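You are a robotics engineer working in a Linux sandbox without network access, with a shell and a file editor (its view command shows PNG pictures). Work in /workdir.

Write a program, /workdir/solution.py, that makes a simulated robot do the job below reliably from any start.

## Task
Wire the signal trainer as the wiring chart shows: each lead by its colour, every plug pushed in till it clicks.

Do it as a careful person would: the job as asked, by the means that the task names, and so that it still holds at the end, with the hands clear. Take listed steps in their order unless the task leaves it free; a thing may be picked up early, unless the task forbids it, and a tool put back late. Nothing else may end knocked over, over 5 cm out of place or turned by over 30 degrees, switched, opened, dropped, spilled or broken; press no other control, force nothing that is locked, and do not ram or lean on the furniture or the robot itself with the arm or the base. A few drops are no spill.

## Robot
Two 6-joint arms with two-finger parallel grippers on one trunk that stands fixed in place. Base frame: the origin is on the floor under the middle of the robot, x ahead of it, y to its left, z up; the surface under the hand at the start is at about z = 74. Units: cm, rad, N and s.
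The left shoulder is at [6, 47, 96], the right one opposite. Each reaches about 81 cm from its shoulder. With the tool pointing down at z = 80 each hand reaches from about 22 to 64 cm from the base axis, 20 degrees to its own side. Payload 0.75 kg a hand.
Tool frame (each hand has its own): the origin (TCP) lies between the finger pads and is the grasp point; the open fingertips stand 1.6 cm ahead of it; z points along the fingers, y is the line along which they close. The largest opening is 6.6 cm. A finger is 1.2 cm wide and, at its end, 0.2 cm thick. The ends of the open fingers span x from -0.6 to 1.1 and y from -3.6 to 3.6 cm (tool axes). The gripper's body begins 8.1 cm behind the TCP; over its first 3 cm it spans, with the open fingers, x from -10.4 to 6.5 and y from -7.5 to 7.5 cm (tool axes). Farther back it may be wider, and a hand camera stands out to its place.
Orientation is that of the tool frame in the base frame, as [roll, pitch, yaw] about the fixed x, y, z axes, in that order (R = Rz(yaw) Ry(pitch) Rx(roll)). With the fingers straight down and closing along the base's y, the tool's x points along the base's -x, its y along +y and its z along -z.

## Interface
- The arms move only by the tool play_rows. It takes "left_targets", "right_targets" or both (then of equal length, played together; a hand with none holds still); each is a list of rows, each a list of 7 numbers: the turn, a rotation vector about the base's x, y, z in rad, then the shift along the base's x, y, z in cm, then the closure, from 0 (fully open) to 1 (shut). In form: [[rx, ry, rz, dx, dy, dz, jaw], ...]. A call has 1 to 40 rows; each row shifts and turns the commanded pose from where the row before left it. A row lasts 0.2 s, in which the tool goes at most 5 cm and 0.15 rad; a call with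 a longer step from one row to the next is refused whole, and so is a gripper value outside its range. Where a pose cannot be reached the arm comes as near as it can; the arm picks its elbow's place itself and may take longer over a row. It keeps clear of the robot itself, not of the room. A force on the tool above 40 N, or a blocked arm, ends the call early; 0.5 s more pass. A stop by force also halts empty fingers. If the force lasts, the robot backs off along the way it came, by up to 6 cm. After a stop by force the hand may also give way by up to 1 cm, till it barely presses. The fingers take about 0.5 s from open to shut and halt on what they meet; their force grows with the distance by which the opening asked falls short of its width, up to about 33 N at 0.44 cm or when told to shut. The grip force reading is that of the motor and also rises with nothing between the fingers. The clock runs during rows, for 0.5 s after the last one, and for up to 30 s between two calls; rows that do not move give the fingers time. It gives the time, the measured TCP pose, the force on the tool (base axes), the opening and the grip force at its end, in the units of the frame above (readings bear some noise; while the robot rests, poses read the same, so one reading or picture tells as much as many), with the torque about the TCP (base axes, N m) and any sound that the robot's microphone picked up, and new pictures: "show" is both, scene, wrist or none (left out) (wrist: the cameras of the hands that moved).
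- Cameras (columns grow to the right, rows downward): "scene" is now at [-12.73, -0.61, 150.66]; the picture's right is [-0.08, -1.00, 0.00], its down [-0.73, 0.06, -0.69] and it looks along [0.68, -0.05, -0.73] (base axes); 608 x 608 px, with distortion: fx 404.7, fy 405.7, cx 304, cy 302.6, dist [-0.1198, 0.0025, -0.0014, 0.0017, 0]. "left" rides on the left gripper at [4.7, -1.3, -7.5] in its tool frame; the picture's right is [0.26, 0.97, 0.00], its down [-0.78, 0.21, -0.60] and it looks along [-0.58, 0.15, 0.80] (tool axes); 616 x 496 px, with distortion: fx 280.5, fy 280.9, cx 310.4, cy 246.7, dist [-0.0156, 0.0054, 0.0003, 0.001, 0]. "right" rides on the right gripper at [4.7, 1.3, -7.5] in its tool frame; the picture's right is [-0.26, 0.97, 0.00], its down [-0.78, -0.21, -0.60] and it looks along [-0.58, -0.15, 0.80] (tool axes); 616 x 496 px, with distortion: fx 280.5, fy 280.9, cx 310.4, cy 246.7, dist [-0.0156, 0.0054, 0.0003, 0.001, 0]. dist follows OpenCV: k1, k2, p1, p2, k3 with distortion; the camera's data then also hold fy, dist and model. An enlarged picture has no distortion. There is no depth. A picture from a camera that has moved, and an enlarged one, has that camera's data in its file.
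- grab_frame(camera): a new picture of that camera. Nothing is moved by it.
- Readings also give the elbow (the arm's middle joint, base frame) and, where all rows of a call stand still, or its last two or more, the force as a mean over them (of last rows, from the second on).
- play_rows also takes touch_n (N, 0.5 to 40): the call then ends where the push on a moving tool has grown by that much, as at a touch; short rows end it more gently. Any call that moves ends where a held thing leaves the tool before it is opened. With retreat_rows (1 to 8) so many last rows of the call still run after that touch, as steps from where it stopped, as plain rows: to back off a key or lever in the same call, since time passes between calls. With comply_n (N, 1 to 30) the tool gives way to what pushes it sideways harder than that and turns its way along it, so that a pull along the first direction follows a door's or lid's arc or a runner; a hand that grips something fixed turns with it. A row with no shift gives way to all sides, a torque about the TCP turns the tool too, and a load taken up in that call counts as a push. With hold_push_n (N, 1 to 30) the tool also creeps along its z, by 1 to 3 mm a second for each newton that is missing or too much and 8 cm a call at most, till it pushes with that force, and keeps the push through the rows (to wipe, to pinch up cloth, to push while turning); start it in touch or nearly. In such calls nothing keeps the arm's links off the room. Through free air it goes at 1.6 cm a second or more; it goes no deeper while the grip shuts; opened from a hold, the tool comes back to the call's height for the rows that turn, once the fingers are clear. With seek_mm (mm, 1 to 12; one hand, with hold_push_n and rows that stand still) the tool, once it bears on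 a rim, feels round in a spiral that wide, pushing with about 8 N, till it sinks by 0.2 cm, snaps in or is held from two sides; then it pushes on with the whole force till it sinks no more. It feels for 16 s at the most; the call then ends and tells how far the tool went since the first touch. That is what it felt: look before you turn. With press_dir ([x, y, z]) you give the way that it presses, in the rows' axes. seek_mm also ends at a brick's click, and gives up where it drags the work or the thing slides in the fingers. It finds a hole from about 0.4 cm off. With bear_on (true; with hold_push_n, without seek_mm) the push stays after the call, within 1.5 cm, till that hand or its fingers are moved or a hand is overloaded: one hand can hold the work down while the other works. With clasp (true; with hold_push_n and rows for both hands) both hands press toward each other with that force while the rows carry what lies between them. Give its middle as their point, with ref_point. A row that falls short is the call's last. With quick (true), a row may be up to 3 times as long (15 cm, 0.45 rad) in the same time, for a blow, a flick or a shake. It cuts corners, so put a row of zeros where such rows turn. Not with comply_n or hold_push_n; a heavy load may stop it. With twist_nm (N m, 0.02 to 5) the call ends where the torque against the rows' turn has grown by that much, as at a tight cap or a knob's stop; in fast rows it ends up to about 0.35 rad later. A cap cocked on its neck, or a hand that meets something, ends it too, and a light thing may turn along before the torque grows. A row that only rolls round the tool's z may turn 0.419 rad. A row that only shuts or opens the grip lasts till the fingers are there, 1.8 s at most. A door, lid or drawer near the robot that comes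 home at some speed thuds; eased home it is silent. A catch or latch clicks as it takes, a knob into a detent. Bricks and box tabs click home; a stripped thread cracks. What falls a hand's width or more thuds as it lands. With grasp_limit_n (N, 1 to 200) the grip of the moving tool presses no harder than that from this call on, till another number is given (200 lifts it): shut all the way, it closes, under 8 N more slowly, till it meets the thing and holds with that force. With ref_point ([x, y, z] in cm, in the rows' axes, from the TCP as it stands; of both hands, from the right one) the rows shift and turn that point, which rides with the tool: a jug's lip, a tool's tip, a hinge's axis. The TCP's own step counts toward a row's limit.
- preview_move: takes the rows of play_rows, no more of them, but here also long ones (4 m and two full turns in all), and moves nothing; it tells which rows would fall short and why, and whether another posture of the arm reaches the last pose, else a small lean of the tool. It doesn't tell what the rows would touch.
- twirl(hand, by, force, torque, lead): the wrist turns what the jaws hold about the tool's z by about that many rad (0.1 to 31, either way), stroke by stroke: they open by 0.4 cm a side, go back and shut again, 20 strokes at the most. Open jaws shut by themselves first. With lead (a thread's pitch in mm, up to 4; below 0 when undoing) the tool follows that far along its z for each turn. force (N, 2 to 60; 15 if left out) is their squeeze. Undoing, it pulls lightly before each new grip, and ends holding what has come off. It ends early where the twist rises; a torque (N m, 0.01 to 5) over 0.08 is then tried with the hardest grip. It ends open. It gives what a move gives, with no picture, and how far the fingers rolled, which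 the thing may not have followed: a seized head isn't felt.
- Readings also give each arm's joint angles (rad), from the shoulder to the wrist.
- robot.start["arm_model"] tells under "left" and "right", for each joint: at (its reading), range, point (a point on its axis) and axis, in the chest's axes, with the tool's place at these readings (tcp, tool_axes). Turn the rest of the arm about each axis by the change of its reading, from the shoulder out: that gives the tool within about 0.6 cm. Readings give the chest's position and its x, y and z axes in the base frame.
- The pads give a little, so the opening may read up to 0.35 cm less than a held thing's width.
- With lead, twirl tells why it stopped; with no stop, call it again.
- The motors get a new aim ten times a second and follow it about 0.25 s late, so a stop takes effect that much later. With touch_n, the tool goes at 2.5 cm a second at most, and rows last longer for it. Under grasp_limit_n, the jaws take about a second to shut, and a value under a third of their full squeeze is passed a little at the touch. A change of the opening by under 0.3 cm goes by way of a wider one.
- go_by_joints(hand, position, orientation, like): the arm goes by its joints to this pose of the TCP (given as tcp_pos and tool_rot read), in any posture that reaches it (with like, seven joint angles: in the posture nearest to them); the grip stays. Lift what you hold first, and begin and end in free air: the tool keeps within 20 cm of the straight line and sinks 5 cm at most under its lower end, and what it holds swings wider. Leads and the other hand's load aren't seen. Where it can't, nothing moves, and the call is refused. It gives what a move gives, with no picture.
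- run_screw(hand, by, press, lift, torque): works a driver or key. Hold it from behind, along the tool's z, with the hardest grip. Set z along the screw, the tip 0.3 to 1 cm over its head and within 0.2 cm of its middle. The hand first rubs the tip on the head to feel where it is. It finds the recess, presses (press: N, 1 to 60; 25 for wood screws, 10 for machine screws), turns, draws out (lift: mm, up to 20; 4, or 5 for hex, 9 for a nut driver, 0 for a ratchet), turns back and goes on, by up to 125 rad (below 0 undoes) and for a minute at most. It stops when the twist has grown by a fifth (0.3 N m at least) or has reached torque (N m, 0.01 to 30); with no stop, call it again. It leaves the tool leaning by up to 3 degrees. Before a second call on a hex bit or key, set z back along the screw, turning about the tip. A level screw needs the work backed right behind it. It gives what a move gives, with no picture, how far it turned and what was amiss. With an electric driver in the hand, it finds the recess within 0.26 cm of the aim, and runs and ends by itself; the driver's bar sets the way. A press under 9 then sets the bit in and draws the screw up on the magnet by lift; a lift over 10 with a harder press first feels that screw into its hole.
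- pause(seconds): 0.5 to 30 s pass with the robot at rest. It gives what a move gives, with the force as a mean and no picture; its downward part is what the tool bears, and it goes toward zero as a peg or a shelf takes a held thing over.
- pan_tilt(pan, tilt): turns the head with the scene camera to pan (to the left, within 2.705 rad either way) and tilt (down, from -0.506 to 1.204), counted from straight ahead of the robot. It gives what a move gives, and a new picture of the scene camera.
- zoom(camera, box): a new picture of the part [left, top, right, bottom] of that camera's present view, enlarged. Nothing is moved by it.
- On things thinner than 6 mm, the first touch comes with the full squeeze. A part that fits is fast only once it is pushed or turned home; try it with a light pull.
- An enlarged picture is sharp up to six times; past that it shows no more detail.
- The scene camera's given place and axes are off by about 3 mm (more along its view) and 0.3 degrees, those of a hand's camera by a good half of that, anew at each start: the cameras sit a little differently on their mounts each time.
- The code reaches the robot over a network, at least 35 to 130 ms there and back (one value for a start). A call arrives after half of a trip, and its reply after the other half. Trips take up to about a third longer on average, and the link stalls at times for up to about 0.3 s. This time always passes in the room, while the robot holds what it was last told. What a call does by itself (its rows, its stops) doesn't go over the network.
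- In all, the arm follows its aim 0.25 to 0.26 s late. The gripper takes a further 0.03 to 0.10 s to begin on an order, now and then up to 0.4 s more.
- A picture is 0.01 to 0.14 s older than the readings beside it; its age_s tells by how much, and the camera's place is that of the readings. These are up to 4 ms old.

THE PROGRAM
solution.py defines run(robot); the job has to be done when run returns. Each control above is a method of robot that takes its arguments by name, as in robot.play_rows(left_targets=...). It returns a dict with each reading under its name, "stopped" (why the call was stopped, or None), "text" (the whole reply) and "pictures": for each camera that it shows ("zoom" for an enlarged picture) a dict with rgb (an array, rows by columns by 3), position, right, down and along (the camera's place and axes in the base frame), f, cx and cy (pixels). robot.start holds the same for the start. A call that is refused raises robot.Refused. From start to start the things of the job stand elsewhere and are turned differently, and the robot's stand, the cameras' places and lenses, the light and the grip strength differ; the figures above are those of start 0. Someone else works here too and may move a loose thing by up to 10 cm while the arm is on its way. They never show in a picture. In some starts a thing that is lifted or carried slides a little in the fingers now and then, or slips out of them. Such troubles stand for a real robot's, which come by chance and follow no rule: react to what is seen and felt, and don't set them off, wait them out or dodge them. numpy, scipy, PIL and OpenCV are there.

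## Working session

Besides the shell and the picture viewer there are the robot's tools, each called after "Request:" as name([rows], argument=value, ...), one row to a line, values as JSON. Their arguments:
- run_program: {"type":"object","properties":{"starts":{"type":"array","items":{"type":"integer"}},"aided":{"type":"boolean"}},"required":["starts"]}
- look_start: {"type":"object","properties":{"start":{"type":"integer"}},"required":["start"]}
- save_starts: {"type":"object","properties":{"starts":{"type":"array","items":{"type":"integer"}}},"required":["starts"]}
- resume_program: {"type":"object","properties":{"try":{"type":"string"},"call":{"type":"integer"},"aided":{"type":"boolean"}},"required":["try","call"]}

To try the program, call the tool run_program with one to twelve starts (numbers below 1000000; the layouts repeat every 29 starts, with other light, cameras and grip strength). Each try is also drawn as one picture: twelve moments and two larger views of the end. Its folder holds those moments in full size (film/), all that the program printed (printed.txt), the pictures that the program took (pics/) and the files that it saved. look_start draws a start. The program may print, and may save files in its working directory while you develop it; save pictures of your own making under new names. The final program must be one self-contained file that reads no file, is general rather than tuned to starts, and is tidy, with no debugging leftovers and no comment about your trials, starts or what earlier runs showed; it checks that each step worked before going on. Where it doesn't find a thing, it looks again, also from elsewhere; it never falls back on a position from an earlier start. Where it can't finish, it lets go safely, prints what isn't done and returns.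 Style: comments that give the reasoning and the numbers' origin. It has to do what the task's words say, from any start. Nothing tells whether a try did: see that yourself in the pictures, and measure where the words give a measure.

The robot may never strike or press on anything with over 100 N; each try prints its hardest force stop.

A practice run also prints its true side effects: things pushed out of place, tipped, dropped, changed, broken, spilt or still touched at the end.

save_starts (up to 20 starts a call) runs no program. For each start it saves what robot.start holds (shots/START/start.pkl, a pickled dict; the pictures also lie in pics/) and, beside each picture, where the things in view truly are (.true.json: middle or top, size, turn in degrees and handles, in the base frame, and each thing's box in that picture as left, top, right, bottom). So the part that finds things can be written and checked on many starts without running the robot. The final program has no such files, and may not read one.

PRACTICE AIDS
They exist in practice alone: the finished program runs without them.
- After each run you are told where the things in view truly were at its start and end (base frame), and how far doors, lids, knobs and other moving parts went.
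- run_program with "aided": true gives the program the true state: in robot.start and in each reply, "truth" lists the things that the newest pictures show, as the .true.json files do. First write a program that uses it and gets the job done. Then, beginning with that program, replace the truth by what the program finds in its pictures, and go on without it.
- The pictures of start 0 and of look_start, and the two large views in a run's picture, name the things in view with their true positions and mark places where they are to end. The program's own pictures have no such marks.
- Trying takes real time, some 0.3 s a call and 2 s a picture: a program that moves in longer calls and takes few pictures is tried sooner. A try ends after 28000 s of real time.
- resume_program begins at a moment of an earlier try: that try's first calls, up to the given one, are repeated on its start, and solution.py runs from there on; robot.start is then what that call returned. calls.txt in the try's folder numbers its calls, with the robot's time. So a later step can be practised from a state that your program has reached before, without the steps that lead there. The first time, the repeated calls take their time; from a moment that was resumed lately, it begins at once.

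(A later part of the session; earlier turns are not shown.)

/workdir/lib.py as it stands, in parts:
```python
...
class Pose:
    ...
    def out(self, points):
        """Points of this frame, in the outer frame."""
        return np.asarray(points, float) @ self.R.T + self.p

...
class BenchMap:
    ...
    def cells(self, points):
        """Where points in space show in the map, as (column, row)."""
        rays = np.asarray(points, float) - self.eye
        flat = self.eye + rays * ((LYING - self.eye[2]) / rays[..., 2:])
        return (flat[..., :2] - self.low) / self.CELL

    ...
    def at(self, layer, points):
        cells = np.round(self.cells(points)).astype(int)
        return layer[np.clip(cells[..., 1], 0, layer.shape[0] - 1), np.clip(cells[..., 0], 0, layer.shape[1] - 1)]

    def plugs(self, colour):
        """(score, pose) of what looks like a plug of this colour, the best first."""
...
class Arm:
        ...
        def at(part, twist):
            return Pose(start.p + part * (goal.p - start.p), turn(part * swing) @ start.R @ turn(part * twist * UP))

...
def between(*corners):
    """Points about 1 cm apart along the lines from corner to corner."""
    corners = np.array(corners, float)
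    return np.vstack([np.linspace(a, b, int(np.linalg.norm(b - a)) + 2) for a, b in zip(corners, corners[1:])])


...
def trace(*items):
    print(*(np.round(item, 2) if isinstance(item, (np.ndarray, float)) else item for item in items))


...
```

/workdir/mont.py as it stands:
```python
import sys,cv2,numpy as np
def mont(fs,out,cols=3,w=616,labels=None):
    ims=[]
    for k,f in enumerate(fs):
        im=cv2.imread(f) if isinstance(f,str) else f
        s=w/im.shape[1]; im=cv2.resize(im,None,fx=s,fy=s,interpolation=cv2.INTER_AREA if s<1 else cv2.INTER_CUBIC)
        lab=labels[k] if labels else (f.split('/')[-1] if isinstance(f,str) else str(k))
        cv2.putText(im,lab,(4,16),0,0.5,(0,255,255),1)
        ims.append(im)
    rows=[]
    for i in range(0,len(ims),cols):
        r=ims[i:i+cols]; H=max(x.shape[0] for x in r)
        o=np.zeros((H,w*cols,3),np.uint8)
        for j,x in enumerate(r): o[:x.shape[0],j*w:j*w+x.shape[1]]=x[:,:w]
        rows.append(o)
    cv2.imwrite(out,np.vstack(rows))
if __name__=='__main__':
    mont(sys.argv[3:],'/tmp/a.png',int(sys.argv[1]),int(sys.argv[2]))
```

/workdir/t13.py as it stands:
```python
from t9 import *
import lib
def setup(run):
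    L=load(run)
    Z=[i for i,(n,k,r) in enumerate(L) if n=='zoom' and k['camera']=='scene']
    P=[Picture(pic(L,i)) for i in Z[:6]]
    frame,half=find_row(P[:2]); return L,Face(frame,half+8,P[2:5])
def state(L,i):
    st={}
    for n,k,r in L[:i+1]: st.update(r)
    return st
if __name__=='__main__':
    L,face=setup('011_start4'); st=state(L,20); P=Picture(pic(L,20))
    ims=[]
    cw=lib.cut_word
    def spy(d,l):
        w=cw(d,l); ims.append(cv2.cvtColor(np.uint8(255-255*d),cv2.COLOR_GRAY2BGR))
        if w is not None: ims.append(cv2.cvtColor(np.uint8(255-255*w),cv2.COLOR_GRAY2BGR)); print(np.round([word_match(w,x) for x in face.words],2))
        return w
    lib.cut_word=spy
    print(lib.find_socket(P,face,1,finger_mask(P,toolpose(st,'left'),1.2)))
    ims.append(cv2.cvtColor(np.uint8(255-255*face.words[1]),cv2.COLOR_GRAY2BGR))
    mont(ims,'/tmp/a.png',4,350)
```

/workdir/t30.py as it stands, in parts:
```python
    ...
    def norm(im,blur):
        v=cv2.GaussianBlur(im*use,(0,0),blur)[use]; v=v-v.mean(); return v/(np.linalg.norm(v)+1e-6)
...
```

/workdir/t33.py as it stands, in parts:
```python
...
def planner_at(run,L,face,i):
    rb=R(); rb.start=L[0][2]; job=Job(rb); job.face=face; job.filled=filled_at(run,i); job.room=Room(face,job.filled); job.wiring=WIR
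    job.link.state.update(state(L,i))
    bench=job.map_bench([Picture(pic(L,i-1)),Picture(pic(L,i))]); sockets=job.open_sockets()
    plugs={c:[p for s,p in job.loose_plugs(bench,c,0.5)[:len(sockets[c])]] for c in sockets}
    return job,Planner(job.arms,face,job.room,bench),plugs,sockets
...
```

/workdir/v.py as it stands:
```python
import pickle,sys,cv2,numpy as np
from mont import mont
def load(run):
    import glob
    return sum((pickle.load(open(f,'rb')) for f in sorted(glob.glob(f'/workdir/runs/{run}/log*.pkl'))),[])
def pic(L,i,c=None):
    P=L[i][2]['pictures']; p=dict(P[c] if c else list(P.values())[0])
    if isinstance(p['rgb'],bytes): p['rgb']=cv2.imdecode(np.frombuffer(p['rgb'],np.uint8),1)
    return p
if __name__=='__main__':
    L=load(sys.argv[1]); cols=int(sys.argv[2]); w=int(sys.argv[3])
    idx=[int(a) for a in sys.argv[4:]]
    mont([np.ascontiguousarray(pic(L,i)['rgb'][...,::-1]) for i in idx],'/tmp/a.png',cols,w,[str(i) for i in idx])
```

View /tmp/a.png

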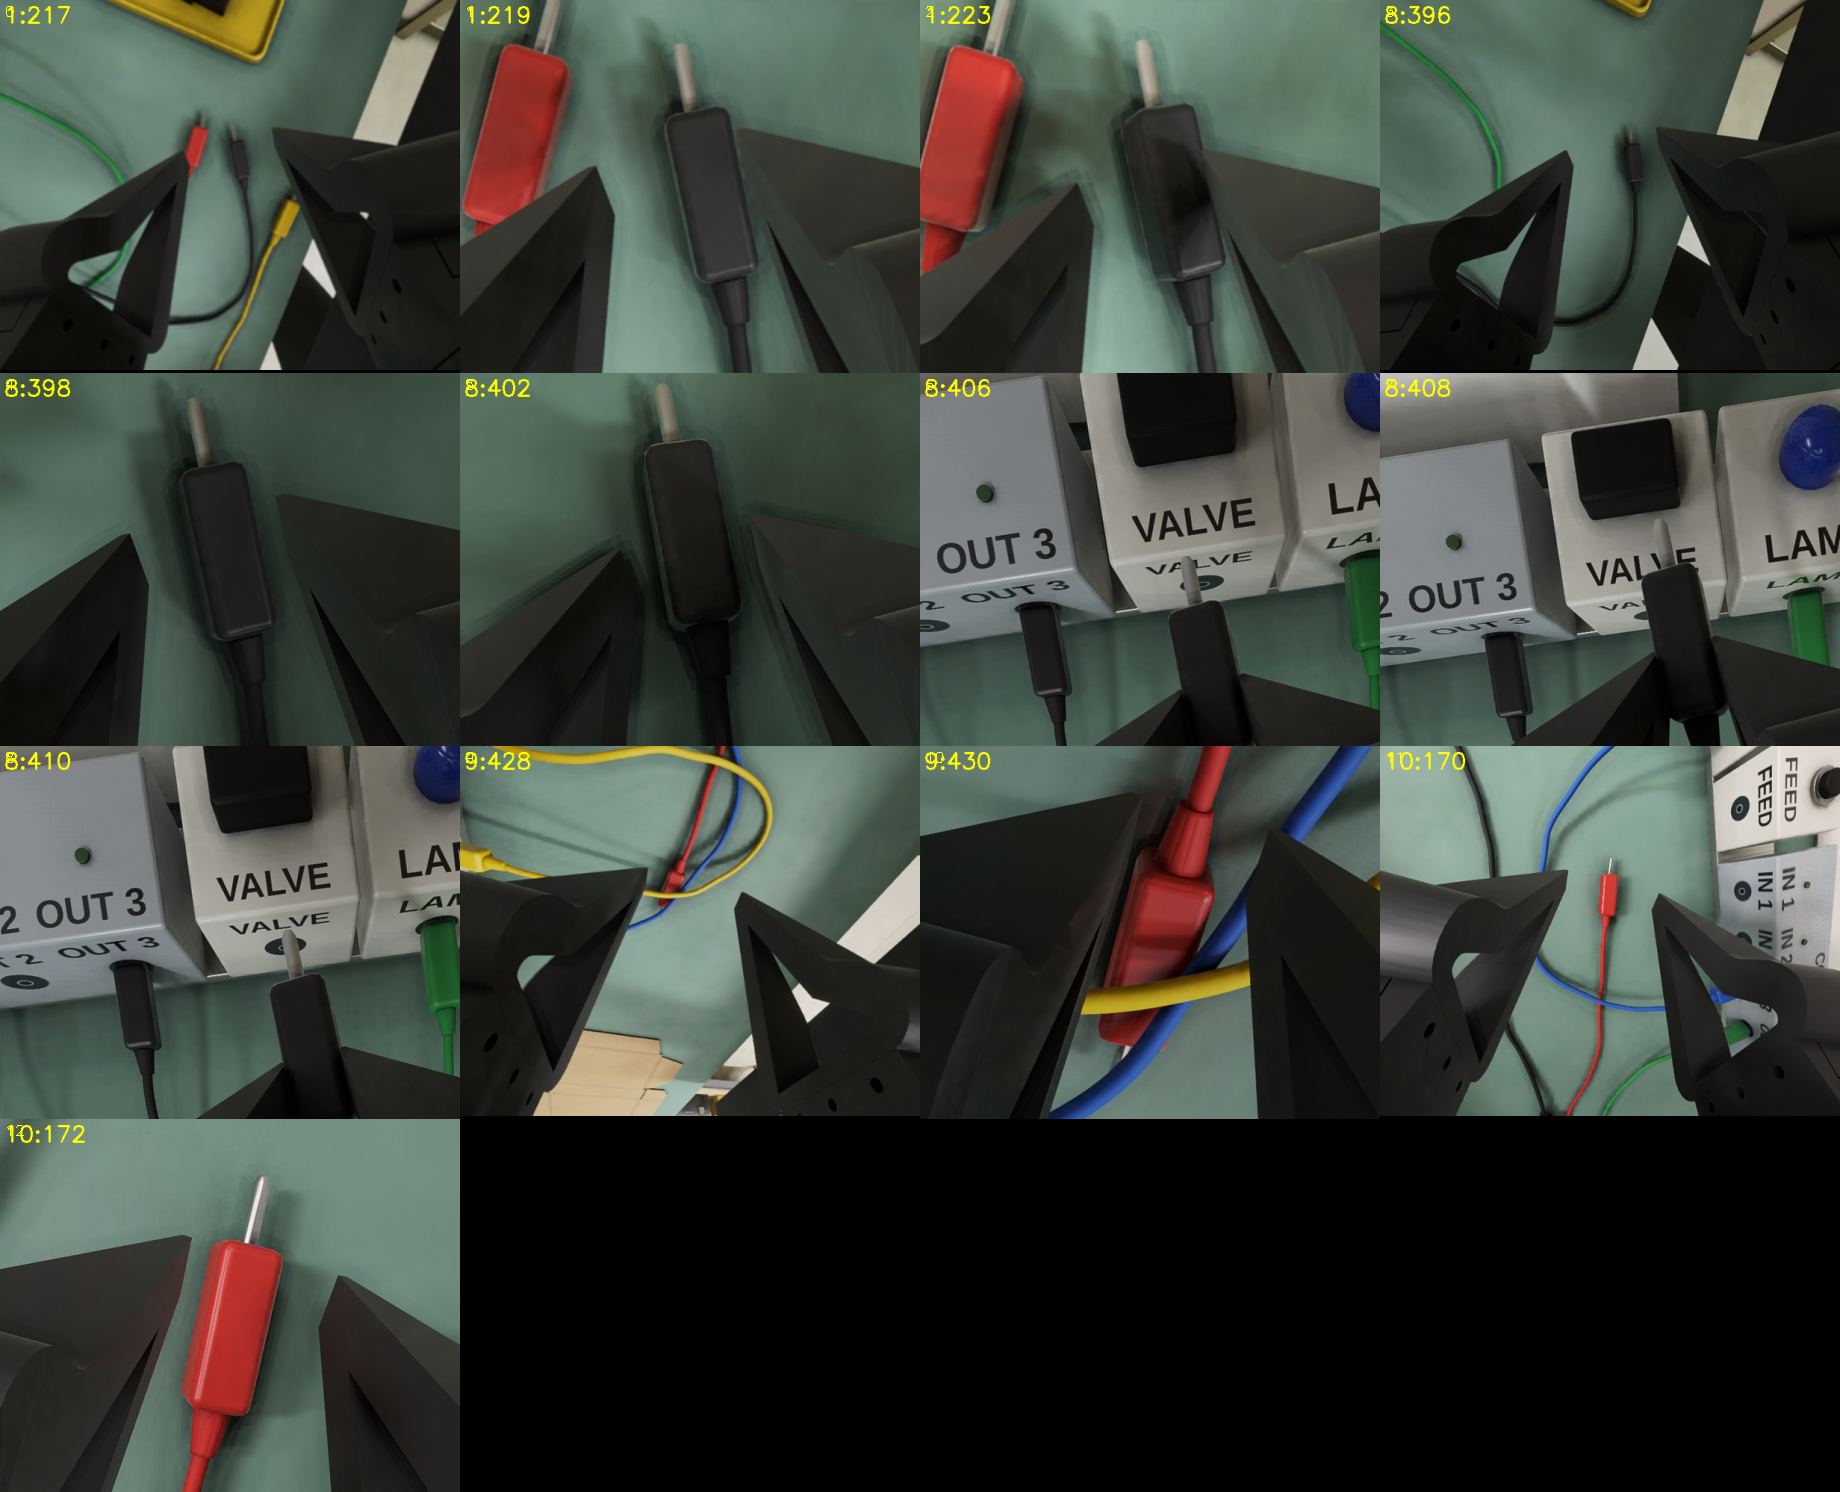

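```bash
cd /workdir; cat > t34.py <<'EOF'
import glob,re,sys,numpy as np
from v import *
np.set_printoptions(precision=2,suppress=True,linewidth=200)
def nums(s): return [float(x) for x in re.findall(r'-?\d+\.?\d*',s)]
rows=[];G=[]
for d in sorted(glob.glob('runs/01[67]_start*')):
    try: T=open(d+'/trace.txt').read().splitlines()
    except: continue
    seq=[];col=None;kind=None;ref=[]
    for l in T:
        if 'PLAN' in l: col=l.split()[3]; kind=l.split()[2]; ref=[]; first=True; miss=None
        if ' lower ' in l: seq.append(nums(l))
        elif seq:
            rows.append((d[5:],np.array(seq))); seq=[]
        if 'refit' in l: ref.append(nums(l))
        if 'grasp miss' in l: miss=nums(l)[1:]; nref=len(ref)
        if 'gripped' in l: op=nums(l)[1]
        if 'found' in l and first and kind=='Direct':
            first=False; G.append((d[5:],col,nums(l)[0],miss,op,ref[0][1:7],ref[0][-1],ref[1][-1],ref[-1][1:7],ref[-1][-1]))
print(len(rows),'sequences')
last=np.array([s[-1] for _,s in rows]); print('last force pct',np.percentile(last[:,6],[0,5,25,50,75,95,100]))
free=np.vstack([s[:-2] for _,s in rows]); print('free force pct',np.percentile(free[:,6],[0,5,25,50,75,95,99,100]),'lag',np.percentile(free[:,3],[0,1,5,25,50,75,95,100]))
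pre=np.array([s[-2] for _,s in rows if len(s)>1]); print('pre force',np.percentile(pre[:,6],[0,5,25,50,75,95,100]),'lag',np.percentile(pre[:,3],[0,5,25,50,75,95,100]))
for n,s in rows:
    if s[-1,6]>20 or len(s)==1: print(n,int(s[0,0]),s[:,3],s[:,6])
M=np.array([g[3] for g in G]); print('miss pct\n',np.percentile(M,[0,5,25,50,75,95,100],axis=0).T)
R=np.array([g[8] for g in G]); print('measure pct\n',np.percentile(R,[0,5,25,50,75,95,100],axis=0).T)
for g in G:
    if g[3][2]<-0.8 or abs(g[3][1])>0.35 or g[9]<0.45: print(g)
EOF
python3 t34.py; cat src/b_shape.py
```

```text
218 sequences
last force pct [ 4.6   9.7  11.22 13.45 16.77 23.31 34.7 ]
free force pct [1.1 2.7 3.5 3.9 4.3 5.2 5.7 8. ] lag [-0.38 -0.25 -0.14 -0.04  0.    0.06  0.17  0.35]
pre force [1.8 2.9 4.  5.  6.9 8.9 9.5] lag [-0.48 -0.29 -0.17 -0.07 -0.01  0.06  0.13]
016_start1 142 [ 0.22  0.1  -0.17 -0.5 ] [ 4.6  3.9  7.4 25.4]
016_start10 92 [-0.09 -0.03  0.07 -0.32 -0.69] [ 3.9  3.8  3.3  8.  21.6]
016_start10 134 [ 0.07  0.08 -0.07 -0.12 -0.49] [ 4.7  4.3  3.2  7.4 21.2]
016_start6 17 [ 0.01 -0.05 -0.17 -0.54] [ 4.6  4.2  9.1 24.9]
016_start6 122 [-0.13 -0.38 -0.03 -0.4  -0.75] [ 5.2  3.8  8.   4.7 21.9]
016_start8 135 [ 0.16 -0.   -0.21 -0.56] [ 4.3  4.5  7.4 22.7]
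017_start1 221 [-0.41] [12.9]
017_start1 235 [ 0.09 -0.19 -0.55] [ 4.1  8.4 23.9]
017_start1 392 [ 0.02 -0.11 -0.07 -0.45] [ 4.4  5.1  5.8 23.7]
017_start14 137 [-0.01  0.03 -0.26 -0.59] [ 3.7  3.4  9.3 23.2]
017_start14 215 [-0.02 -0.14 -0.5 ] [ 3.9  4.6 22.5]
017_start14 238 [-0.08  0.07 -0.29 -0.67] [ 2.9  4.8  9.4 21.6]
017_start14 277 [-0.04 -0.03 -0.22 -0.61] [ 4.1  4.3  9.  23.4]
017_start14 317 [-0.01 -0.03 -0.21 -0.59] [ 4.1  4.7  8.4 26.2]
017_start14 356 [ 0.07 -0.04 -0.08 -0.43] [ 4.3  2.1  8.9 24. ]
017_start15 139 [ 0.04  0.   -0.04 -0.13 -0.49] [ 4.5  5.3  3.8  9.1 34.7]
017_start16 408 [0.94] [10.4]
017_start16 589 [0.03] [4.6]
017_start16 791 [ 0.21  0.14 -0.03 -0.13 -0.27 -0.66] [ 3.8  3.3  3.9  3.8  8.5 23. ]
017_start17 55 [-0.04  0.01 -0.11 -0.5 ] [ 4.8  4.5  8.8 26.7]
017_start17 192 [-0.03  0.1  -0.17 -0.55] [ 3.5  4.1  8.1 20.2]
017_start17 234 [ 0.08  0.02 -0.17 -0.5 ] [ 2.9  3.9  8.8 23.3]
017_start18 183 [0.95] [10.4]
017_start18 251 [ 0.14 -0.03 -0.03 -0.14 -0.21 -0.59] [ 3.5  4.4  2.7  4.2  7.2 20.9]
017_start18 375 [ 0.15  0.07 -0.03 -0.19 -0.55] [ 4.5  4.7  3.7  6.7 20.6]
017_start6 17 [-0.02 -0.02 -0.2  -0.59] [ 4.4  3.7  8.9 24.3]
017_start8 171 [ 0.06  0.03 -0.26 -0.65] [ 5.2  3.8  8.5 24.1]
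017_start8 400 [-0.53] [10.8]
017_start9 268 [ 0.07 -0.01 -0.01 -0.37] [ 3.8  3.6  3.6 22. ]
017_start9 292 [-0.14  0.12  0.01 -0.17 -0.56] [ 3.9  3.3  5.3  8.  22.6]
miss pct
 [[-0.34 -0.24 -0.1   0.01  0.08  0.2   0.34]
 [-0.36 -0.23 -0.14 -0.04  0.07  0.22  0.56]
 [-1.68 -0.61 -0.51 -0.39 -0.21  0.05  0.3 ]]
measure pct
 [[-0.17 -0.09 -0.02  0.03  0.07  0.14  0.26]
 [-0.38 -0.22 -0.05  0.02  0.1   0.25  0.4 ]
 [-0.29 -0.12 -0.02  0.03  0.09  0.24  1.28]
 [-2.81 -2.23 -0.41  0.2   1.74  3.13  3.71]
 [-7.37 -3.67 -2.4  -1.42 -0.16  1.48  6.25]
 [-1.11 -0.73 -0.15  0.21  0.72  1.28  2.05]]
('016_start1', 'green', 116.0, [-0.17, 0.56, -0.57], 1.21, [0.05, -0.18, 0.27, 1.91, 2.58, 1.09], 0.7, 0.72, [0.16, 0.29, 0.3, 2.69, 0.44, 0.46], 0.58)
('016_start6', 'green', 137.0, [0.25, 0.19, -0.22], 1.39, [0.04, 0.19, 0.25, 0.12, 0.75, 0.69], 0.96, 0.57, [0.01, -0.06, -0.19, 0.04, -0.71, -0.91], 0.35)
('016_start8', 'blue', 30.0, [-0.1, -0.14, -0.57], 1.31, [-0.17, -0.1, 0.11, 0.64, -2.11, 0.46], 0.94, 0.67, [0.09, 0.02, -0.22, -0.14, -1.38, 1.17], 0.42)
('017_start16', 'red', 486.0, [-0.08, -0.36, -0.21], 1.21, [0.3, -0.04, 0.25, -1.14, 2.69, -0.23], 0.95, 0.76, [-0.01, -0.18, 0.05, -0.37, -2.87, -0.37], 0.59)
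('017_start17', 'blue', 31.0, [-0.03, -0.14, -0.26], 1.35, [-0.21, 0.21, 0.28, -1.43, -1.18, 0.4], 0.94, 0.61, [0.12, -0.12, -0.17, -0.22, -1.72, 1.1], 0.43)
('017_start6', 'green', 137.0, [0.2, 0.14, -0.2], 1.44, [0.08, 0.16, 0.28, 0.23, -0.22, 0.57], 0.97, 0.57, [0.09, -0.09, -0.09, 0.05, -1.73, -0.79], 0.34)
('017_start8', 'blue', 30.0, [-0.34, -0.13, -0.54], 1.37, [-0.14, -0.12, 0.21, 0.52, -1.68, 0.44], 0.98, 0.65, [0.14, 0.03, -0.1, -0.1, -2.41, 1.56], 0.43)
('017_start8', 'black', 371.0, [0.28, 0.56, -1.68], 1.18, [0.45, 0.02, -0.39, 4.09, 3.78, 0.42], 0.49, 0.58, [-0.17, 0.06, 1.28, 2.73, -3.16, 0.85], 0.53)


# ---------------------------------------------------------------- shapes and their outlines

def turned_part(profile):
    """Points on a part that is round about x, from its (x, radius) stations."""
    angles = np.linspace(0, 2 * np.pi, 48, endpoint=False)
    return np.array([[x, r * np.cos(a), r * np.sin(a)] for x, r in profile for a in angles])


def rounded_bar(half, radius):
    """Points on the eight rounded corners of a bar."""
    steps = np.linspace(0, np.pi / 2, 6)
    corner = np.array([[np.sin(a), np.cos(a) * np.cos(b), np.cos(a) * np.sin(b)] for a in steps for b in steps])
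    signs = np.array(list(itertools.product((-1, 1), repeat=3)))
    return (signs[:, None] * (np.array(half) - radius + radius * corner)).reshape(-1, 3)


# Every part is convex, so its outline in a picture is the hull of its points.
BODY = rounded_bar((BODY_HALF, BODY_SIDE, BODY_SIDE), BODY_ROUND)
CONE = turned_part([(-BODY_HALF, CONE_WIDE), (CONE_END, CONE_NARROW)])
PIN = turned_part([(BODY_HALF, PIN_RADIUS), (PIN_TIP - PIN_TAPER, PIN_RADIUS), (PIN_TIP, PIN_POINT)])
STUB = turned_part([(CONE_END, LEAD_RADIUS), (CONE_END - 1.2, LEAD_RADIUS)])
DISC = turned_part([(0, DISC_RADIUS)])

# A finger's blade and knuckle as corners (x, z, thickness) in the tool's frame, triangulated from
# the hand camera's pictures at several openings.
FINGER = ([(0.8, 1.55, 0.2), (-0.25, 1.55, 0.2), (-1.3, -5.9, 1.9), (2.0, -4.0, 1.9)],
          [(2.0, -4.0, 1.9), (3.05, -5.1, 1.9), (3.05, -6.2, 1.9), (2.2, -6.9, 1.9), (-1.3, -6.9, 1.9)])


def fingers(opening, grown=0.0):
    """Corners of both fingers in the tool's frame, as convex pieces, grown by so much all round."""
    pieces = []
    for side, piece in itertools.product((-1, 1), FINGER):
        corners = [[x, side * (opening / 2 + y), z] for x, z, thick in piece for y in (0, thick)]
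        pieces.append((np.array(corners)[:, None] + grown * np.r_[np.eye(3), -np.eye(3)]).reshape(-1, 3))
    return pieces


def polygon(picture, pose, part):
    return cv2.convexHull(picture.project(pose.out(part)).astype(np.float32))[:, 0]


def paint(shape, polygons):
    mask = np.zeros(shape, np.uint8)
    for corners in polygons:
        cv2.fillConvexPoly(mask, np.round(corners * 16).astype(np.int32), 1, shift=4)
    return mask


def outline(picture, pose, part, spacing=3.0):
    """Points of a part along its outline, about so many pixels apart, and the outward normals."""
    pixels = picture.project(pose.out(part))
    order = cv2.convexHull(pixels.astype(np.float32), returnPoints=False)[:, 0]
    order = np.r_[order, order[0]]
    edges = np.diff(pixels[order], axis=0)
    lengths = np.maximum(np.linalg.norm(edges, axis=1), 1e-6)
    ends = np.cumsum(lengths)
    along = np.arange(spacing / 2, ends[-1], max(spacing, ends[-1] / 300))
    edge = np.searchsorted(ends, along)
    left = ((ends[edge] - along) / lengths[edge])[:, None]
    points = left * part[order[edge]] + (1 - left) * part[order[edge + 1]]
    normals = edges[edge, ::-1] * [1, -1] / lengths[edge, None]
    return points, normals


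def profiles(image, pixels, normals, steps):
    grid = (pixels[:, None] + normals[:, None] * steps[:, None]).astype(np.float32)
    return cv2.remap(image.astype(np.float32), grid, None, cv2.INTER_LINEAR, borderMode=cv2.BORDER_REPLICATE)


def strongest(response, steps):
    """For each row: where its peak lies, to a fraction of a step, and how high it is."""
    rows = np.arange(len(response))
    best = np.argmax(response[:, 1:-1], axis=1) + 1
    before, peak, after = (response[rows, best + k] for k in (-1, 0, 1))
    bend = np.minimum(before - 2 * peak + after, -1e-6)
    shift = np.clip((before - after) / (2 * bend), -1, 1)
    return steps[best] + shift * (steps[1] - steps[0]), peak


def likeness_edges(likeness, pixels, normals, reach):
    """How far along each normal the likeness falls from the thing's to the background's."""
    steps = np.linspace(-1.5, 1.5, 49) * reach
    slope = -gaussian_filter1d(profiles(likeness, pixels, normals, steps), 2.5, axis=1, order=1) * 6.3
    offset, height = strongest(slope * np.exp(-0.25 * (steps / reach) ** 2), steps)
    return offset, ramp(height, 0.15, 0.5)


def colour_edges(rgb, pixels, normals, reach):
    """How far along each normal the colour changes most.  This has no bias to either side."""
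    steps = np.arange(-2 * reach, 2 * reach + 0.1, 0.5)
    slope = gaussian_filter1d(profiles(rgb, pixels, normals, steps), 1.5, axis=1, order=1)
    offset, height = strongest(np.linalg.norm(slope, axis=2) * np.exp(-0.5 * (steps / reach) ** 2), steps)
    return offset, ramp(height, 1.0, 5.0)


def fit_pose(picture, pose, points, normals, offsets, weights, noise, belief):
    """Move a pose so that its points meet the edges found; belief is (pose, spread of each step)."""
    targets = picture.project(pose.out(points)) + normals * offsets[:, None]

    def misses(trial):
        return np.sum((picture.project(trial.out(points)) - targets) * normals, axis=1)

    for wider in (3, 2, 1, 1):
        miss = misses(pose)
        slopes = np.array([misses(pose.nudged(step)) - miss for step in np.eye(6) * 1e-4]).T / 1e-4
        # Cauchy weights shed the points that found another thing's edge.  Neighbouring points
        # share their errors, so eight of them count as one.
        weight = weights / (1 + (miss / (wider * noise)) ** 2) / noise ** 2 / 8
        stiffness = 1 / np.square(belief[1])
        step = np.linalg.solve(slopes.T @ (slopes * weight[:, None]) + np.diag(stiffness),
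                               stiffness * pose.step_to(belief[0]) - slopes.T @ (weight * miss))
        pose = pose.nudged(step)
    return pose, misses(pose)
```

```bash
cd /workdir; ls -la runs/017_start15 runs/017_start17 | head -40; for s in 15 17; do echo == $s; grep "PLAN\|SETBACK\|HEARD" runs/017_start$s/trace.txt | cut -c1-150; tail -12 runs/017_start$s/trace.txt | cut -c1-200; cat runs/017_start$s/printed.txt | tail -5; tail -3 runs/017_start$s/calls.txt; done; cat src/e_near.py src/c_bench.py
```

```text
runs/017_start15:
total 148
drwxr-xr-x  4 agent agent  4096 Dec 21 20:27 .
drwxr-xr-x 73 agent agent  4096 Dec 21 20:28 ..
drwxr-xr-x  2 agent agent 20480 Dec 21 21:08 .link
drwxr-xr-x  2 agent agent 12288 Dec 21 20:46 pics
-rw-r--r--  1 agent agent     0 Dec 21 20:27 printed.txt
-rw-r--r--  1 agent agent 85999 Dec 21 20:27 solution.py
-rw-r--r--  1 agent agent 18949 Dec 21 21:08 trace.txt

runs/017_start17:
total 148
drwxr-xr-x  4 agent agent  4096 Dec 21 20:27 .
drwxr-xr-x 73 agent agent  4096 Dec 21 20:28 ..
drwxr-xr-x  2 agent agent 20480 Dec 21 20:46 .link
drwxr-xr-x  2 agent agent 12288 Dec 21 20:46 pics
-rw-r--r--  1 agent agent     0 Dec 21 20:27 printed.txt
-rw-r--r--  1 agent agent 85999 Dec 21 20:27 solution.py
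-rw-r--r--  1 agent agent 17596 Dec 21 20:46 trace.txt
== 15
[11] PLAN Direct blue [48.38 26.38 74.65] 90.0 left [1.   0.49 0.17 0.  ] cost 1.01 0.5 5 0.17
[50] PLAN Direct blue [31.38 26.5  74.65] 50.0 left [ 1.    0.49 -0.17 -0.6 ] cost 1.13 -18.87 1 -0.17
[90] PLAN Direct red [37.   24.25 74.65] 90.0 left [1.   0.49 0.   0.  ] cost 0.95 9.34 4 0.09
[133] PLAN Relay red [24.5  28.25 74.65] 70.0 left [ 1.    0.   -0.17  0.  ] cost 2.4 -15.1 [42.88 18.45 74.65] 34.0 0.0
[158] PLAN Direct red [42.25 18.12 74.65] 20.0 left [1.   0.49 0.   0.  ] cost 0.87 -19.13 0 -0.26
[197] PLAN Relay green [39.5  -8.   74.65] -110.0 right [1. 0. 0. 0.] cost 2.17 9.5 [ 42.68 -14.29  74.65] -34.7 0.0
[221] PLAN Direct green [ 42.5  -14.88  74.65] -50.0 right [1.   0.49 0.   0.  ] cost 1.95 4.28 6 -0.35
[268] PLAN Relay green [ 21.25 -20.62  74.65] -100.0 right [0.   0.   0.35 0.  ] cost 2.18 -15.32 [ 42.67 -15.94  74.65] -34.7 0.0
[291] PLAN Direct green [ 42.25 -15.75  74.65] -30.0 right [1.   0.49 0.   0.  ] cost 0.15 -19.85 10 0.09
[332] PLAN Direct yellow [25.75 21.88 74.65] 100.0 left [ 1.    0.49 -0.17  0.  ] cost 0.51 13.08 3 -0.09
[347] HEARD thud, thud
[334]   hover fit 0.95 [26.03 22.12 74.58] [  0.6   0.3 100.3] 0.95
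[336]   refit [-0.08 -0.16  0.27 -0.44  0.36 -0.33] [  0.2   0.7 100. ] 0.95
[338]   lower [-0.03  0.02 -0.07] [ 1.8 -0.7  4. ]
[339]   lower [ 0.   -0.12  0.15] [-1.4  2.4  3.7]
[340]   lower [ 0.17 -0.02  0.  ] [-1.2  1.2  2.8]
[341]   lower [-0.03 -0.06 -0.05] [-2.3  2.2  4.2]
[342]   lower [-0.18 -0.07 -0.4 ] [ 2.2 -1.1 12.7]
[344]   refit [-0.03 -0.08  0.03 -1.36 -0.93 -0.11] [-1.2 -0.2 99.9] 0.9
[344]   grasp miss [-0.08  0.01  0.11]
[345]   gripped 1.2
[347] HEARD thud, thud
[348]   travel left [47.43 15.41 84.67] [-3.56]
== 17
[11] PLAN Direct blue [51.62 31.75 74.65] 90.0 left [1.   0.49 0.35 0.  ] cost 4.06 2.03 5 0.35
[49] PLAN Direct blue [29.12 30.5  74.65] 90.0 left [1.   0.49 0.   0.  ] cost 0.58 -19.42 1 -0.17
[85] PLAN Direct green [ 42.88 -10.38  74.65] -90.0 right [ 1.    0.49 -0.35  0.  ] cost 2.61 8.95 6 -0.26
[123] PLAN Relay green [ 26.5  -14.5   74.65] 40.0 right [0.  0.  0.  0.9] cost 1.67 -15.83 [ 42.99 -16.12  74.65] -34.3 0.0
[148] PLAN Direct green [ 42.25 -15.62  74.65] -20.0 right [1.   0.49 0.   0.  ] cost 0.34 -19.66 10 0.17
[186] PLAN Direct red [33.5  27.38 74.65] 90.0 left [1.   0.49 0.   0.  ] cost 0.88 10.1 4 0.17
[228] PLAN Direct red [26.   30.5  74.65] 80.0 left [ 1.    0.49 -0.35  0.  ] cost 1.76 -18.24 0 -0.17
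[269] PLAN Direct black [ 33.12 -16.62  74.65] -80.0 right [1.   0.49 0.   0.  ] cost 0.35 12.16 8 0.0
[311] PLAN Direct black [ 26.75 -31.38  74.65] -70.0 right [1.   0.49 0.35 0.  ] cost 1.15 -18.85 9 0.09
[311] PLAN Direct black [ 26.75 -31.38  74.65] -70.0 right [1.   0.49 0.35 0.  ] cost 1.15 -18.85 9 0.09
[311]   travel right [ 29.82 -29.5   84.33] [-5.37]
[313]   hover fit 0.71 [ 27.65 -32.22  74.38] [-19.6  -1.3 -63.4] 0.78
[315]   refit [-0.43  0.05 -0.13  0.85 -0.6   0.58] [-18.8  -1.6 -62.7] 0.51
[317]   lower [-0.07 -0.06 -0.02] [3.2 2.1 2.7]
[318]   lower [-0.09 -0.07 -0.24] [ 5.1  6.3 10. ]
[320]   refit [-0.18  0.08  0.1  -2.51  1.9  -0.19] [-21.3   0.1 -63.5] 0.61
[320]   grasp miss [-0.08 -0.22 -0.81]
[321]   gripped 1.49
[322]   travel right [ 47.58 -20.65  85.84] [-1.91]
[324]   labels 0.6506785 0.46268854
[324]   socket [ 0.91  0.02 -0.28 -1.74 -1.72  1.29]


# ---------------------------------------------------------------- close views from a hand

def free_outline(picture, pose, part, others):
    """The outline of a part where it is in view and clear of the other parts."""
    points, normals = outline(picture, pose, part)
    pixels = picture.project(pose.out(points))
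    covered = paint(picture.rgb.shape[:2], [polygon(picture, pose, other) for other in others])
    free = picture.shows(pixels, 4) & (profiles(covered, pixels, normals, np.array([-2, 0, 2])).max(1) == 0)
    return points[free], normals[free], pixels[free]


def fit_parts(picture, pose, spread, parts, hidden, reaches):
    """Fit a pose to the edges of its parts, given as (points, likeness, parts that cover it).

    Edges in the likeness draw it in, over these reaches in cm; then those in the colours, which
    are sharper, settle it.  It also gives the share of the outline that lies on an edge."""
    belief, share = (pose, spread), 0.0
    for reach in (*reaches, 0, 0):
        found = []
        span = max(reach * picture.scale(pose.p), 3.0)
        for part, like, others in parts:
            points, normals, pixels = free_outline(picture, pose, part, others)
            if len(points):
                offsets, weights = likeness_edges(like, pixels, normals, span)
                if reach == 0:
                    offsets, sharp = colour_edges(picture.rgb, pixels, normals, 2.0)
                    weights = weights * sharp
                # An edge with a finger on its outer side may be that finger's own.
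                beyond = profiles(hidden, pixels + normals * offsets[:, None], normals, np.array([4, 6]))
                found.append((points, normals, offsets, weights * (1 - beyond.max(1))))
        if not found:
            return pose, 0.0
        points, normals, offsets, weights = map(np.concatenate, zip(*found))
        pose, misses = fit_pose(picture, pose, points, normals, offsets, weights, span / 3 if reach else 0.5, belief)
        share = np.sum((abs(misses) < 1.5) & (weights > 0.3)) / max(len(weights), 20)
    return pose, share


def fit_plug(picture, colour, pose, spread, hidden, reaches=(0.6, 0.3, 0.15, 0.08)):
    bench = bench_colour(picture.rgb)
    like, metal = (likeness(picture.rgb, name, bench) for name in (colour, "metal"))
    parts = [(BODY, like, (CONE, PIN)), (CONE, like, (BODY, STUB)), (PIN, metal, (BODY,))]
    return fit_parts(picture, pose, spread, parts, hidden, reaches)


def fit_rolled_plug(picture, colour, pose, spread, hidden):
    """The same for a plug that a twisted lead may have rolled onto an edge, where it looks wider."""
    fits = [fit_plug(picture, colour, pose, spread, hidden)]
    if fits[0][1] < 0.9:
        for roll in (-0.5, 0.5):
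            fitted, share = fit_plug(picture, colour, pose.nudged([0, 0, 0, roll, 0, 0]), [*spread[:3], 0.2, *spread[4:]], hidden)
            fits.append((fitted, share - 0.06))
    return max(fits, key=lambda fit: fit[1])


def fit_disc(picture, pose, spread, hidden, reaches=(0.4, 0.2, 0.1)):
    dark = ramp(ink(grey(picture.rgb), 1.6 * picture.scale(pose.p)), 0.15, 0.55)
    return fit_parts(picture, pose, spread, [(DISC, dark, ())], hidden, reaches)


def find_discs(picture, expected, within, hidden):
    """The poses of the sockets in a hand's picture that are so near to one that is expected."""
    scale = picture.scale(expected.p)
    discs = []
    for pixels in blobs((ink(grey(picture.rgb), 1.6 * scale) > 0.35) & (hidden == 0), 0.3 * scale ** 2):
        rays = picture.rays(pixels) @ expected.R
        if rays[:, 0].min() < 0.05:
            continue
        # On a face 1 cm from the camera the disc would be this small, which gives its distance.
        flat = rays / rays[:, :1]
        _, wide, high = flat.std(0)
        pose = Pose(picture.pose.p + expected.R @ flat.mean(0) * DISC_RADIUS / 2 / wide, expected.R)
        if 0.55 < high / wide < 1.8 and np.all(abs(expected.into(pose.p)) < within):
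            discs.append(pose)
    for pose in sorted(discs, key=lambda pose: abs(expected.into(pose.p)[1])):
        pose, share = fit_disc(picture, pose, [1, 1, 1, 0.01, 0.07, 0.07], hidden, (0.2, 0.1))
        if share > 0.6:
            yield pose


# ---------------------------------------------------------------- finding plugs on the bench

# Hue in degrees, how far it may be off, and the saturations between which a colour counts more and
# more.  Green needs the most, because the bench is a pale green; yellow is narrow against card.
HUES = {"red": (2, 25, 0.22, 0.42), "yellow": (46, 12, 0.3, 0.5),
        "green": (133, 22, 0.33, 0.48), "blue": (222, 25, 0.25, 0.45)}
COLOURS = (*HUES, "black")
BENCH_TINT = np.float32([0.77, 1.0, 0.88])   # red, green and blue of the bench in neutral light


def hsv(rgb):
    return np.moveaxis(cv2.cvtColor(np.float32(rgb) / 255, cv2.COLOR_RGB2HSV), -1, 0)


def bench_colour(rgb):
    """The colour of the bench in a picture, which tells that camera's brightness and cast."""
    hue, saturation, value = hsv(rgb)
    pale_green = (abs(hue - 140) < 55) & (saturation > 0.08) & (saturation < 0.4) & (value > 0.2)
    return np.median(rgb[pale_green], axis=0) if pale_green.sum() > 200 else 130 * BENCH_TINT


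def likeness(rgb, colour, bench):
    """How much each pixel looks like a lead of this colour, or like a pin's "metal", from 0 to 1."""
    if colour in HUES:
        # Half of the bench's tint is put down to the light; the rest may be sheen on the bench.
        hue, saturation, value = hsv(rgb * np.sqrt(BENCH_TINT * bench[1] / bench))
        middle, width, pale, full = HUES[colour]
        off = abs((hue - middle + 180) % 360 - 180)
        return ramp(off, 1.4 * width, width) * ramp(saturation, pale, full) * ramp(value * 255 / bench[1], 0.1, 0.2)
    # Shade keeps the bench's green, while black plastic and metal lack it.
    ratio = np.float32(rgb / bench)
    red, green, blue = np.moveaxis(ratio, -1, 0)
    neutral = ramp((0.7 * red + 0.3 * blue - green) / (green + 0.15), 0.04, 0.11)
    neutral *= ramp(np.ptp(ratio, axis=-1) / (ratio.max(-1) + 0.15), 0.42, 0.3)
    if colour == "metal":
        return neutral
    return np.maximum(neutral * ramp(green, 0.9, 0.7), ramp(ratio.max(-1), 0.25, 0.15))


def finger_mask(picture, tool, opening):
    """The fingers in a hand's picture: what is grey where they are, give or take 3 mm."""
    near = paint(picture.rgb.shape[:2], [polygon(picture, tool, piece) for piece in fingers(opening, 0.3)])
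    bench = bench_colour(picture.rgb)
    dull = (likeness(picture.rgb, "metal", bench) > 0.4) | ((picture.rgb / bench).max(-1) < 0.4)
    return near & cv2.morphologyEx(np.uint8(dull), cv2.MORPH_CLOSE, round_kernel(3))


class BenchMap:
    """A patch of the bench as seen from one place, laid flat at the height of a lying plug."""

    CELL = 0.125

    def __init__(self, pictures, low, high, hidden=None):
        self.eye, self.low = pictures[0].pose.p, np.array(low, float)
        x, y = np.meshgrid(*(np.arange(a, b, self.CELL) for a, b in zip(low, high)))
        self.points = np.stack([x, y, np.full_like(x, LYING)], -1)
        self.rgb, self.known = np.zeros(self.points.shape, np.float32), np.zeros(x.shape, bool)
        bench = bench_colour(pictures[0].rgb)
        for picture in pictures:
            colours, shown = picture.sample(self.points)
            if hidden is not None:
                pixels = np.float32(picture.project(self.points))
                shown &= cv2.remap(cv2.dilate(hidden, round_kernel(5)), pixels, None, cv2.INTER_NEAREST) == 0
            self.rgb[shown] = colours[shown] * bench / bench_colour(picture.rgb)
            self.known |= shown
        self.like = {colour: likeness(self.rgb, colour, bench) * self.known for colour in COLOURS}
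        # Anything dark that is far wider than a plug is the robot itself or some other part.
        dark = np.uint8((self.like["black"] > 0.3) | ~self.known)
        self.known &= cv2.dilate(cv2.morphologyEx(dark, cv2.MORPH_OPEN, self.disc(3.2)), self.disc(0.3)) == 0
        tint = self.rgb / np.maximum(self.rgb.sum(-1, keepdims=True), 1) - bench / bench.sum()
        self.bare = ramp(np.linalg.norm(tint, axis=-1), 0.075, 0.045) * ramp(self.like["black"], 0.7, 0.3)
        self.bulky = cv2.morphologyEx(np.uint8((self.bare < 0.5) & self.known), cv2.MORPH_OPEN, self.disc(3.0))

    def disc(self, diameter):
        return round_kernel(diameter / self.CELL)

    def cells(self, points):
        """Where points in space show in the map, as (column, row)."""
        rays = np.asarray(points, float) - self.eye
        flat = self.eye + rays * ((LYING - self.eye[2]) / rays[..., 2:])
        return (flat[..., :2] - self.low) / self.CELL

    def cover(self, pose, parts):
        hulls = [cv2.convexHull(self.cells(pose.out(part)).astype(np.float32))[:, 0] for part in parts]
        return paint(self.known.shape, hulls)

    def at(self, layer, points):
        cells = np.round(self.cells(points)).astype(int)
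        return layer[np.clip(cells[..., 1], 0, layer.shape[0] - 1), np.clip(cells[..., 0], 0, layer.shape[1] - 1)]

    def plugs(self, colour):
        """(score, pose) of what looks like a plug of this colour, the best first."""
        # Where another lead lies on top nothing is known of this one.
        others = np.max([self.like[other] for other in HUES if other != colour], axis=0)
        known = np.float32(self.known & (cv2.dilate(others, self.disc(0.3)) < 0.5))
        like = np.float32(self.like[colour]) * known
        lumps = cv2.GaussianBlur(like, (0, 0), 0.5 / self.CELL) - cv2.GaussianBlur(like, (0, 0), 2 / self.CELL)
        rows, columns = np.nonzero((lumps == cv2.dilate(lumps, self.disc(2.5))) & (lumps > 0.25))
        layers = [np.pad(np.float32(layer), 60) for layer in (like, known, (1 - self.bare) * self.known)]
        found = [self.match_plug(layers, rows[k], columns[k]) for k in np.argsort(-lumps[rows, columns])[:7]]
        kept = []
        for score, pose in sorted(found, key=lambda hit: -hit[0]):
            if all(np.linalg.norm(pose.p - other.p) > 1.3 and abs(other.into(pose.p)[1]) + max(
                    abs(other.into(pose.p)[0]) - 3.0, 0) > 1.1 for _, other in kept):
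                kept.append((score, self.pin_first(colour, pose)))
        return kept

    def match_plug(self, layers, row, column):
        """The lying plug that best explains the lump at a cell: colour inside, none just outside."""
        windows = [layer[row:row + 121, column:column + 121] for layer in layers]
        centre = self.points[row, column]
        best = (-np.inf, None)
        for heading in np.radians(np.arange(0, 360, 10)):
            pose = level_pose(*centre, heading)
            hulls = [cv2.convexHull(np.float32(self.cells(pose.out(part)) - [column, row] + 44))[:, 0]
                     for part in (BODY, CONE, STUB)]
            inside = paint((89, 89), hulls)
            rim = cv2.dilate(paint((89, 89), hulls[:2]), self.disc(1.4)) & ~cv2.dilate(inside, self.disc(0.3))
            sums = [[cv2.matchTemplate(window, np.float32(mask), cv2.TM_CCORR) for window in windows[:count]]
                    for mask, count in ((inside, 2), (rim, 3))]
            (colour_in, known_in), (colour_out, known_out, cluttered) = sums
            # A hidden part neither speaks for a plug nor fully against it.
            score = (colour_in / (0.75 * known_in + 0.25 * inside.sum()) - colour_out / (known_out + 20)
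                     - 0.4 * cluttered / (known_out + 20))
            _, top, _, at = cv2.minMaxLoc(score)
            if top > best[0]:
                best = (top, pose.shifted(np.r_[(np.array(at) - 16) * self.CELL, 0]))
        return best

    def pin_first(self, colour, plug):
        """A dull pin can pass for a black cone; the lead going on beyond it cannot."""
        radius, angle = np.meshgrid(np.arange(3.4, 5.5, 0.25), np.arange(-0.6, 0.6, 0.03))
        fan = np.stack([radius * np.cos(angle), radius * np.sin(angle), np.full_like(radius, -0.3)], -1)
        ahead, behind = (self.at(self.like[colour], plug.out(fan * [side, 1, 1])).max(0).mean() for side in (1, -1))
        return plug.nudged([0, 0, 0, 0, 0, np.pi * (ahead > behind + 0.35)])tail: cannot open 'runs/017_start15/calls.txt' for reading: No such file or directory
tail: cannot open 'runs/017_start17/calls.txt' for reading: No such file or directory
```

```bash
cd /workdir; ls runs/017_start15/pics | grep png | tail -12; python3 - <<'EOF'
import sys,glob,cv2; sys.path.insert(0,'/workdir')
from mont import mont
fs=sorted(glob.glob('runs/017_start15/pics/*.png'))[-6:]
mont([cv2.imread(f) for f in fs],'/tmp/a.png',3,600)
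EOF
grep -l thud runs/*/trace.txt; grep -h "thud" runs/*/trace.txt | head
```

```text
338_zoom.png
342_zoom.png
344_zoom.png
345_zoom.png
347_zoom.png
349_zoom.png
352_zoom.png
368_zoom.png
369_zoom.png
371_left.png
374_zoom.png
382_zoom.png
runs/012_start1/trace.txt
runs/012_start16/trace.txt
runs/015_start1/trace.txt
runs/015_start3/trace.txt
runs/017_start15/trace.txt
[261] HEARD thud
[732] HEARD thud, thud, thud, thud
[732]   push [ 0.82  0.37 -0.1 ] 0.78 [-24.9, -19.6, 9.5]  thud, thud, thud, thud
[733]   push [ 0.84  0.4  -0.17] 0.98 [-26.4, -21.0, 10.8]  thud, thud, thud, thud
[734]   push [ 0.88  0.42 -0.26] 1.16 [-28.5, -22.0, 11.6]  thud, thud, thud, thud
[736]   eased [ 0.88  0.36 -0.32] [-0.1, 0.4, 0.9]  thud, thud, thud, thud
[470] HEARD thud
[323] HEARD thud
[347] HEARD thud, thud
```

View /tmp/a.png

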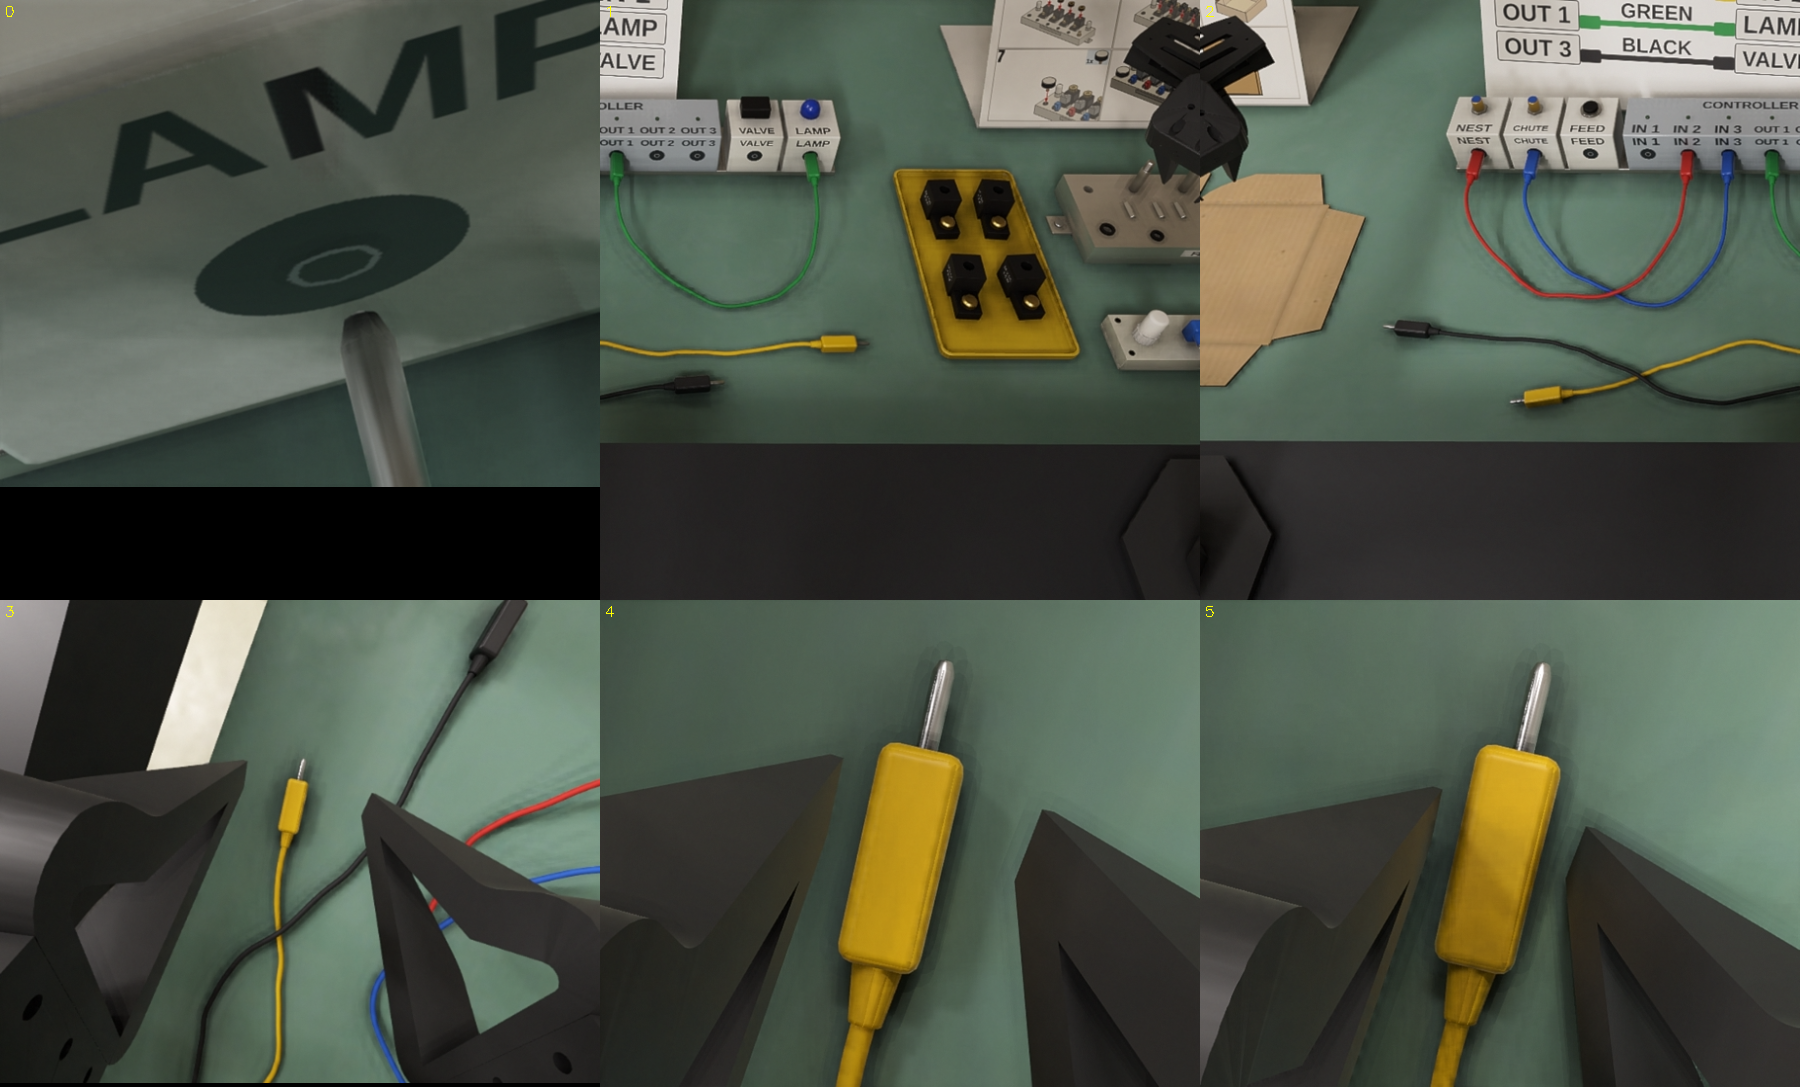

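```bash
cd /workdir; ls runs/015_start3; cat > t35.py <<'EOF'
from t33 import *
import glob
ims=[]
for run in ['017_start1','017_start6','017_start8','017_start9','017_start10','017_start11','017_start12','017_start14','017_start16','017_start18']:
    L,face=setup(run); job,pl,plugs,sockets=planner_at(run,L,face,11); b=pl.bench
    im=np.uint8(b.rgb.clip(0,255))[...,::-1].copy()
    im=np.ascontiguousarray(im.transpose(1,0,2)[::-1,::-1])
    for c in plugs:
        _,lab=cv2.connectedComponents(np.uint8(b.like[c]>0.25))
        for p in plugs[c]:
            own=np.isin(lab,[k for k in b.at(lab,p.out(between([-3.5,0,0],[0,0,0]))) if k])
            d=np.linalg.norm(b.points[own]-p.p,axis=1).max()
            col,row=b.cells(p.p); cv2.putText(im,'%d'%d,(int(im.shape[1]-row),int(im.shape[0]-col)-8),0,0.7,(255,255,255),2)
    ims.append(im[30:,60:-60])
mont(ims,'/tmp/a.png',2,900)
EOF
python3 t35.py
```

```text
calls.txt
film
film.png
log00.pkl
log01.pkl
log02.pkl
pics
printed.txt
solution.py
trace.txt
```

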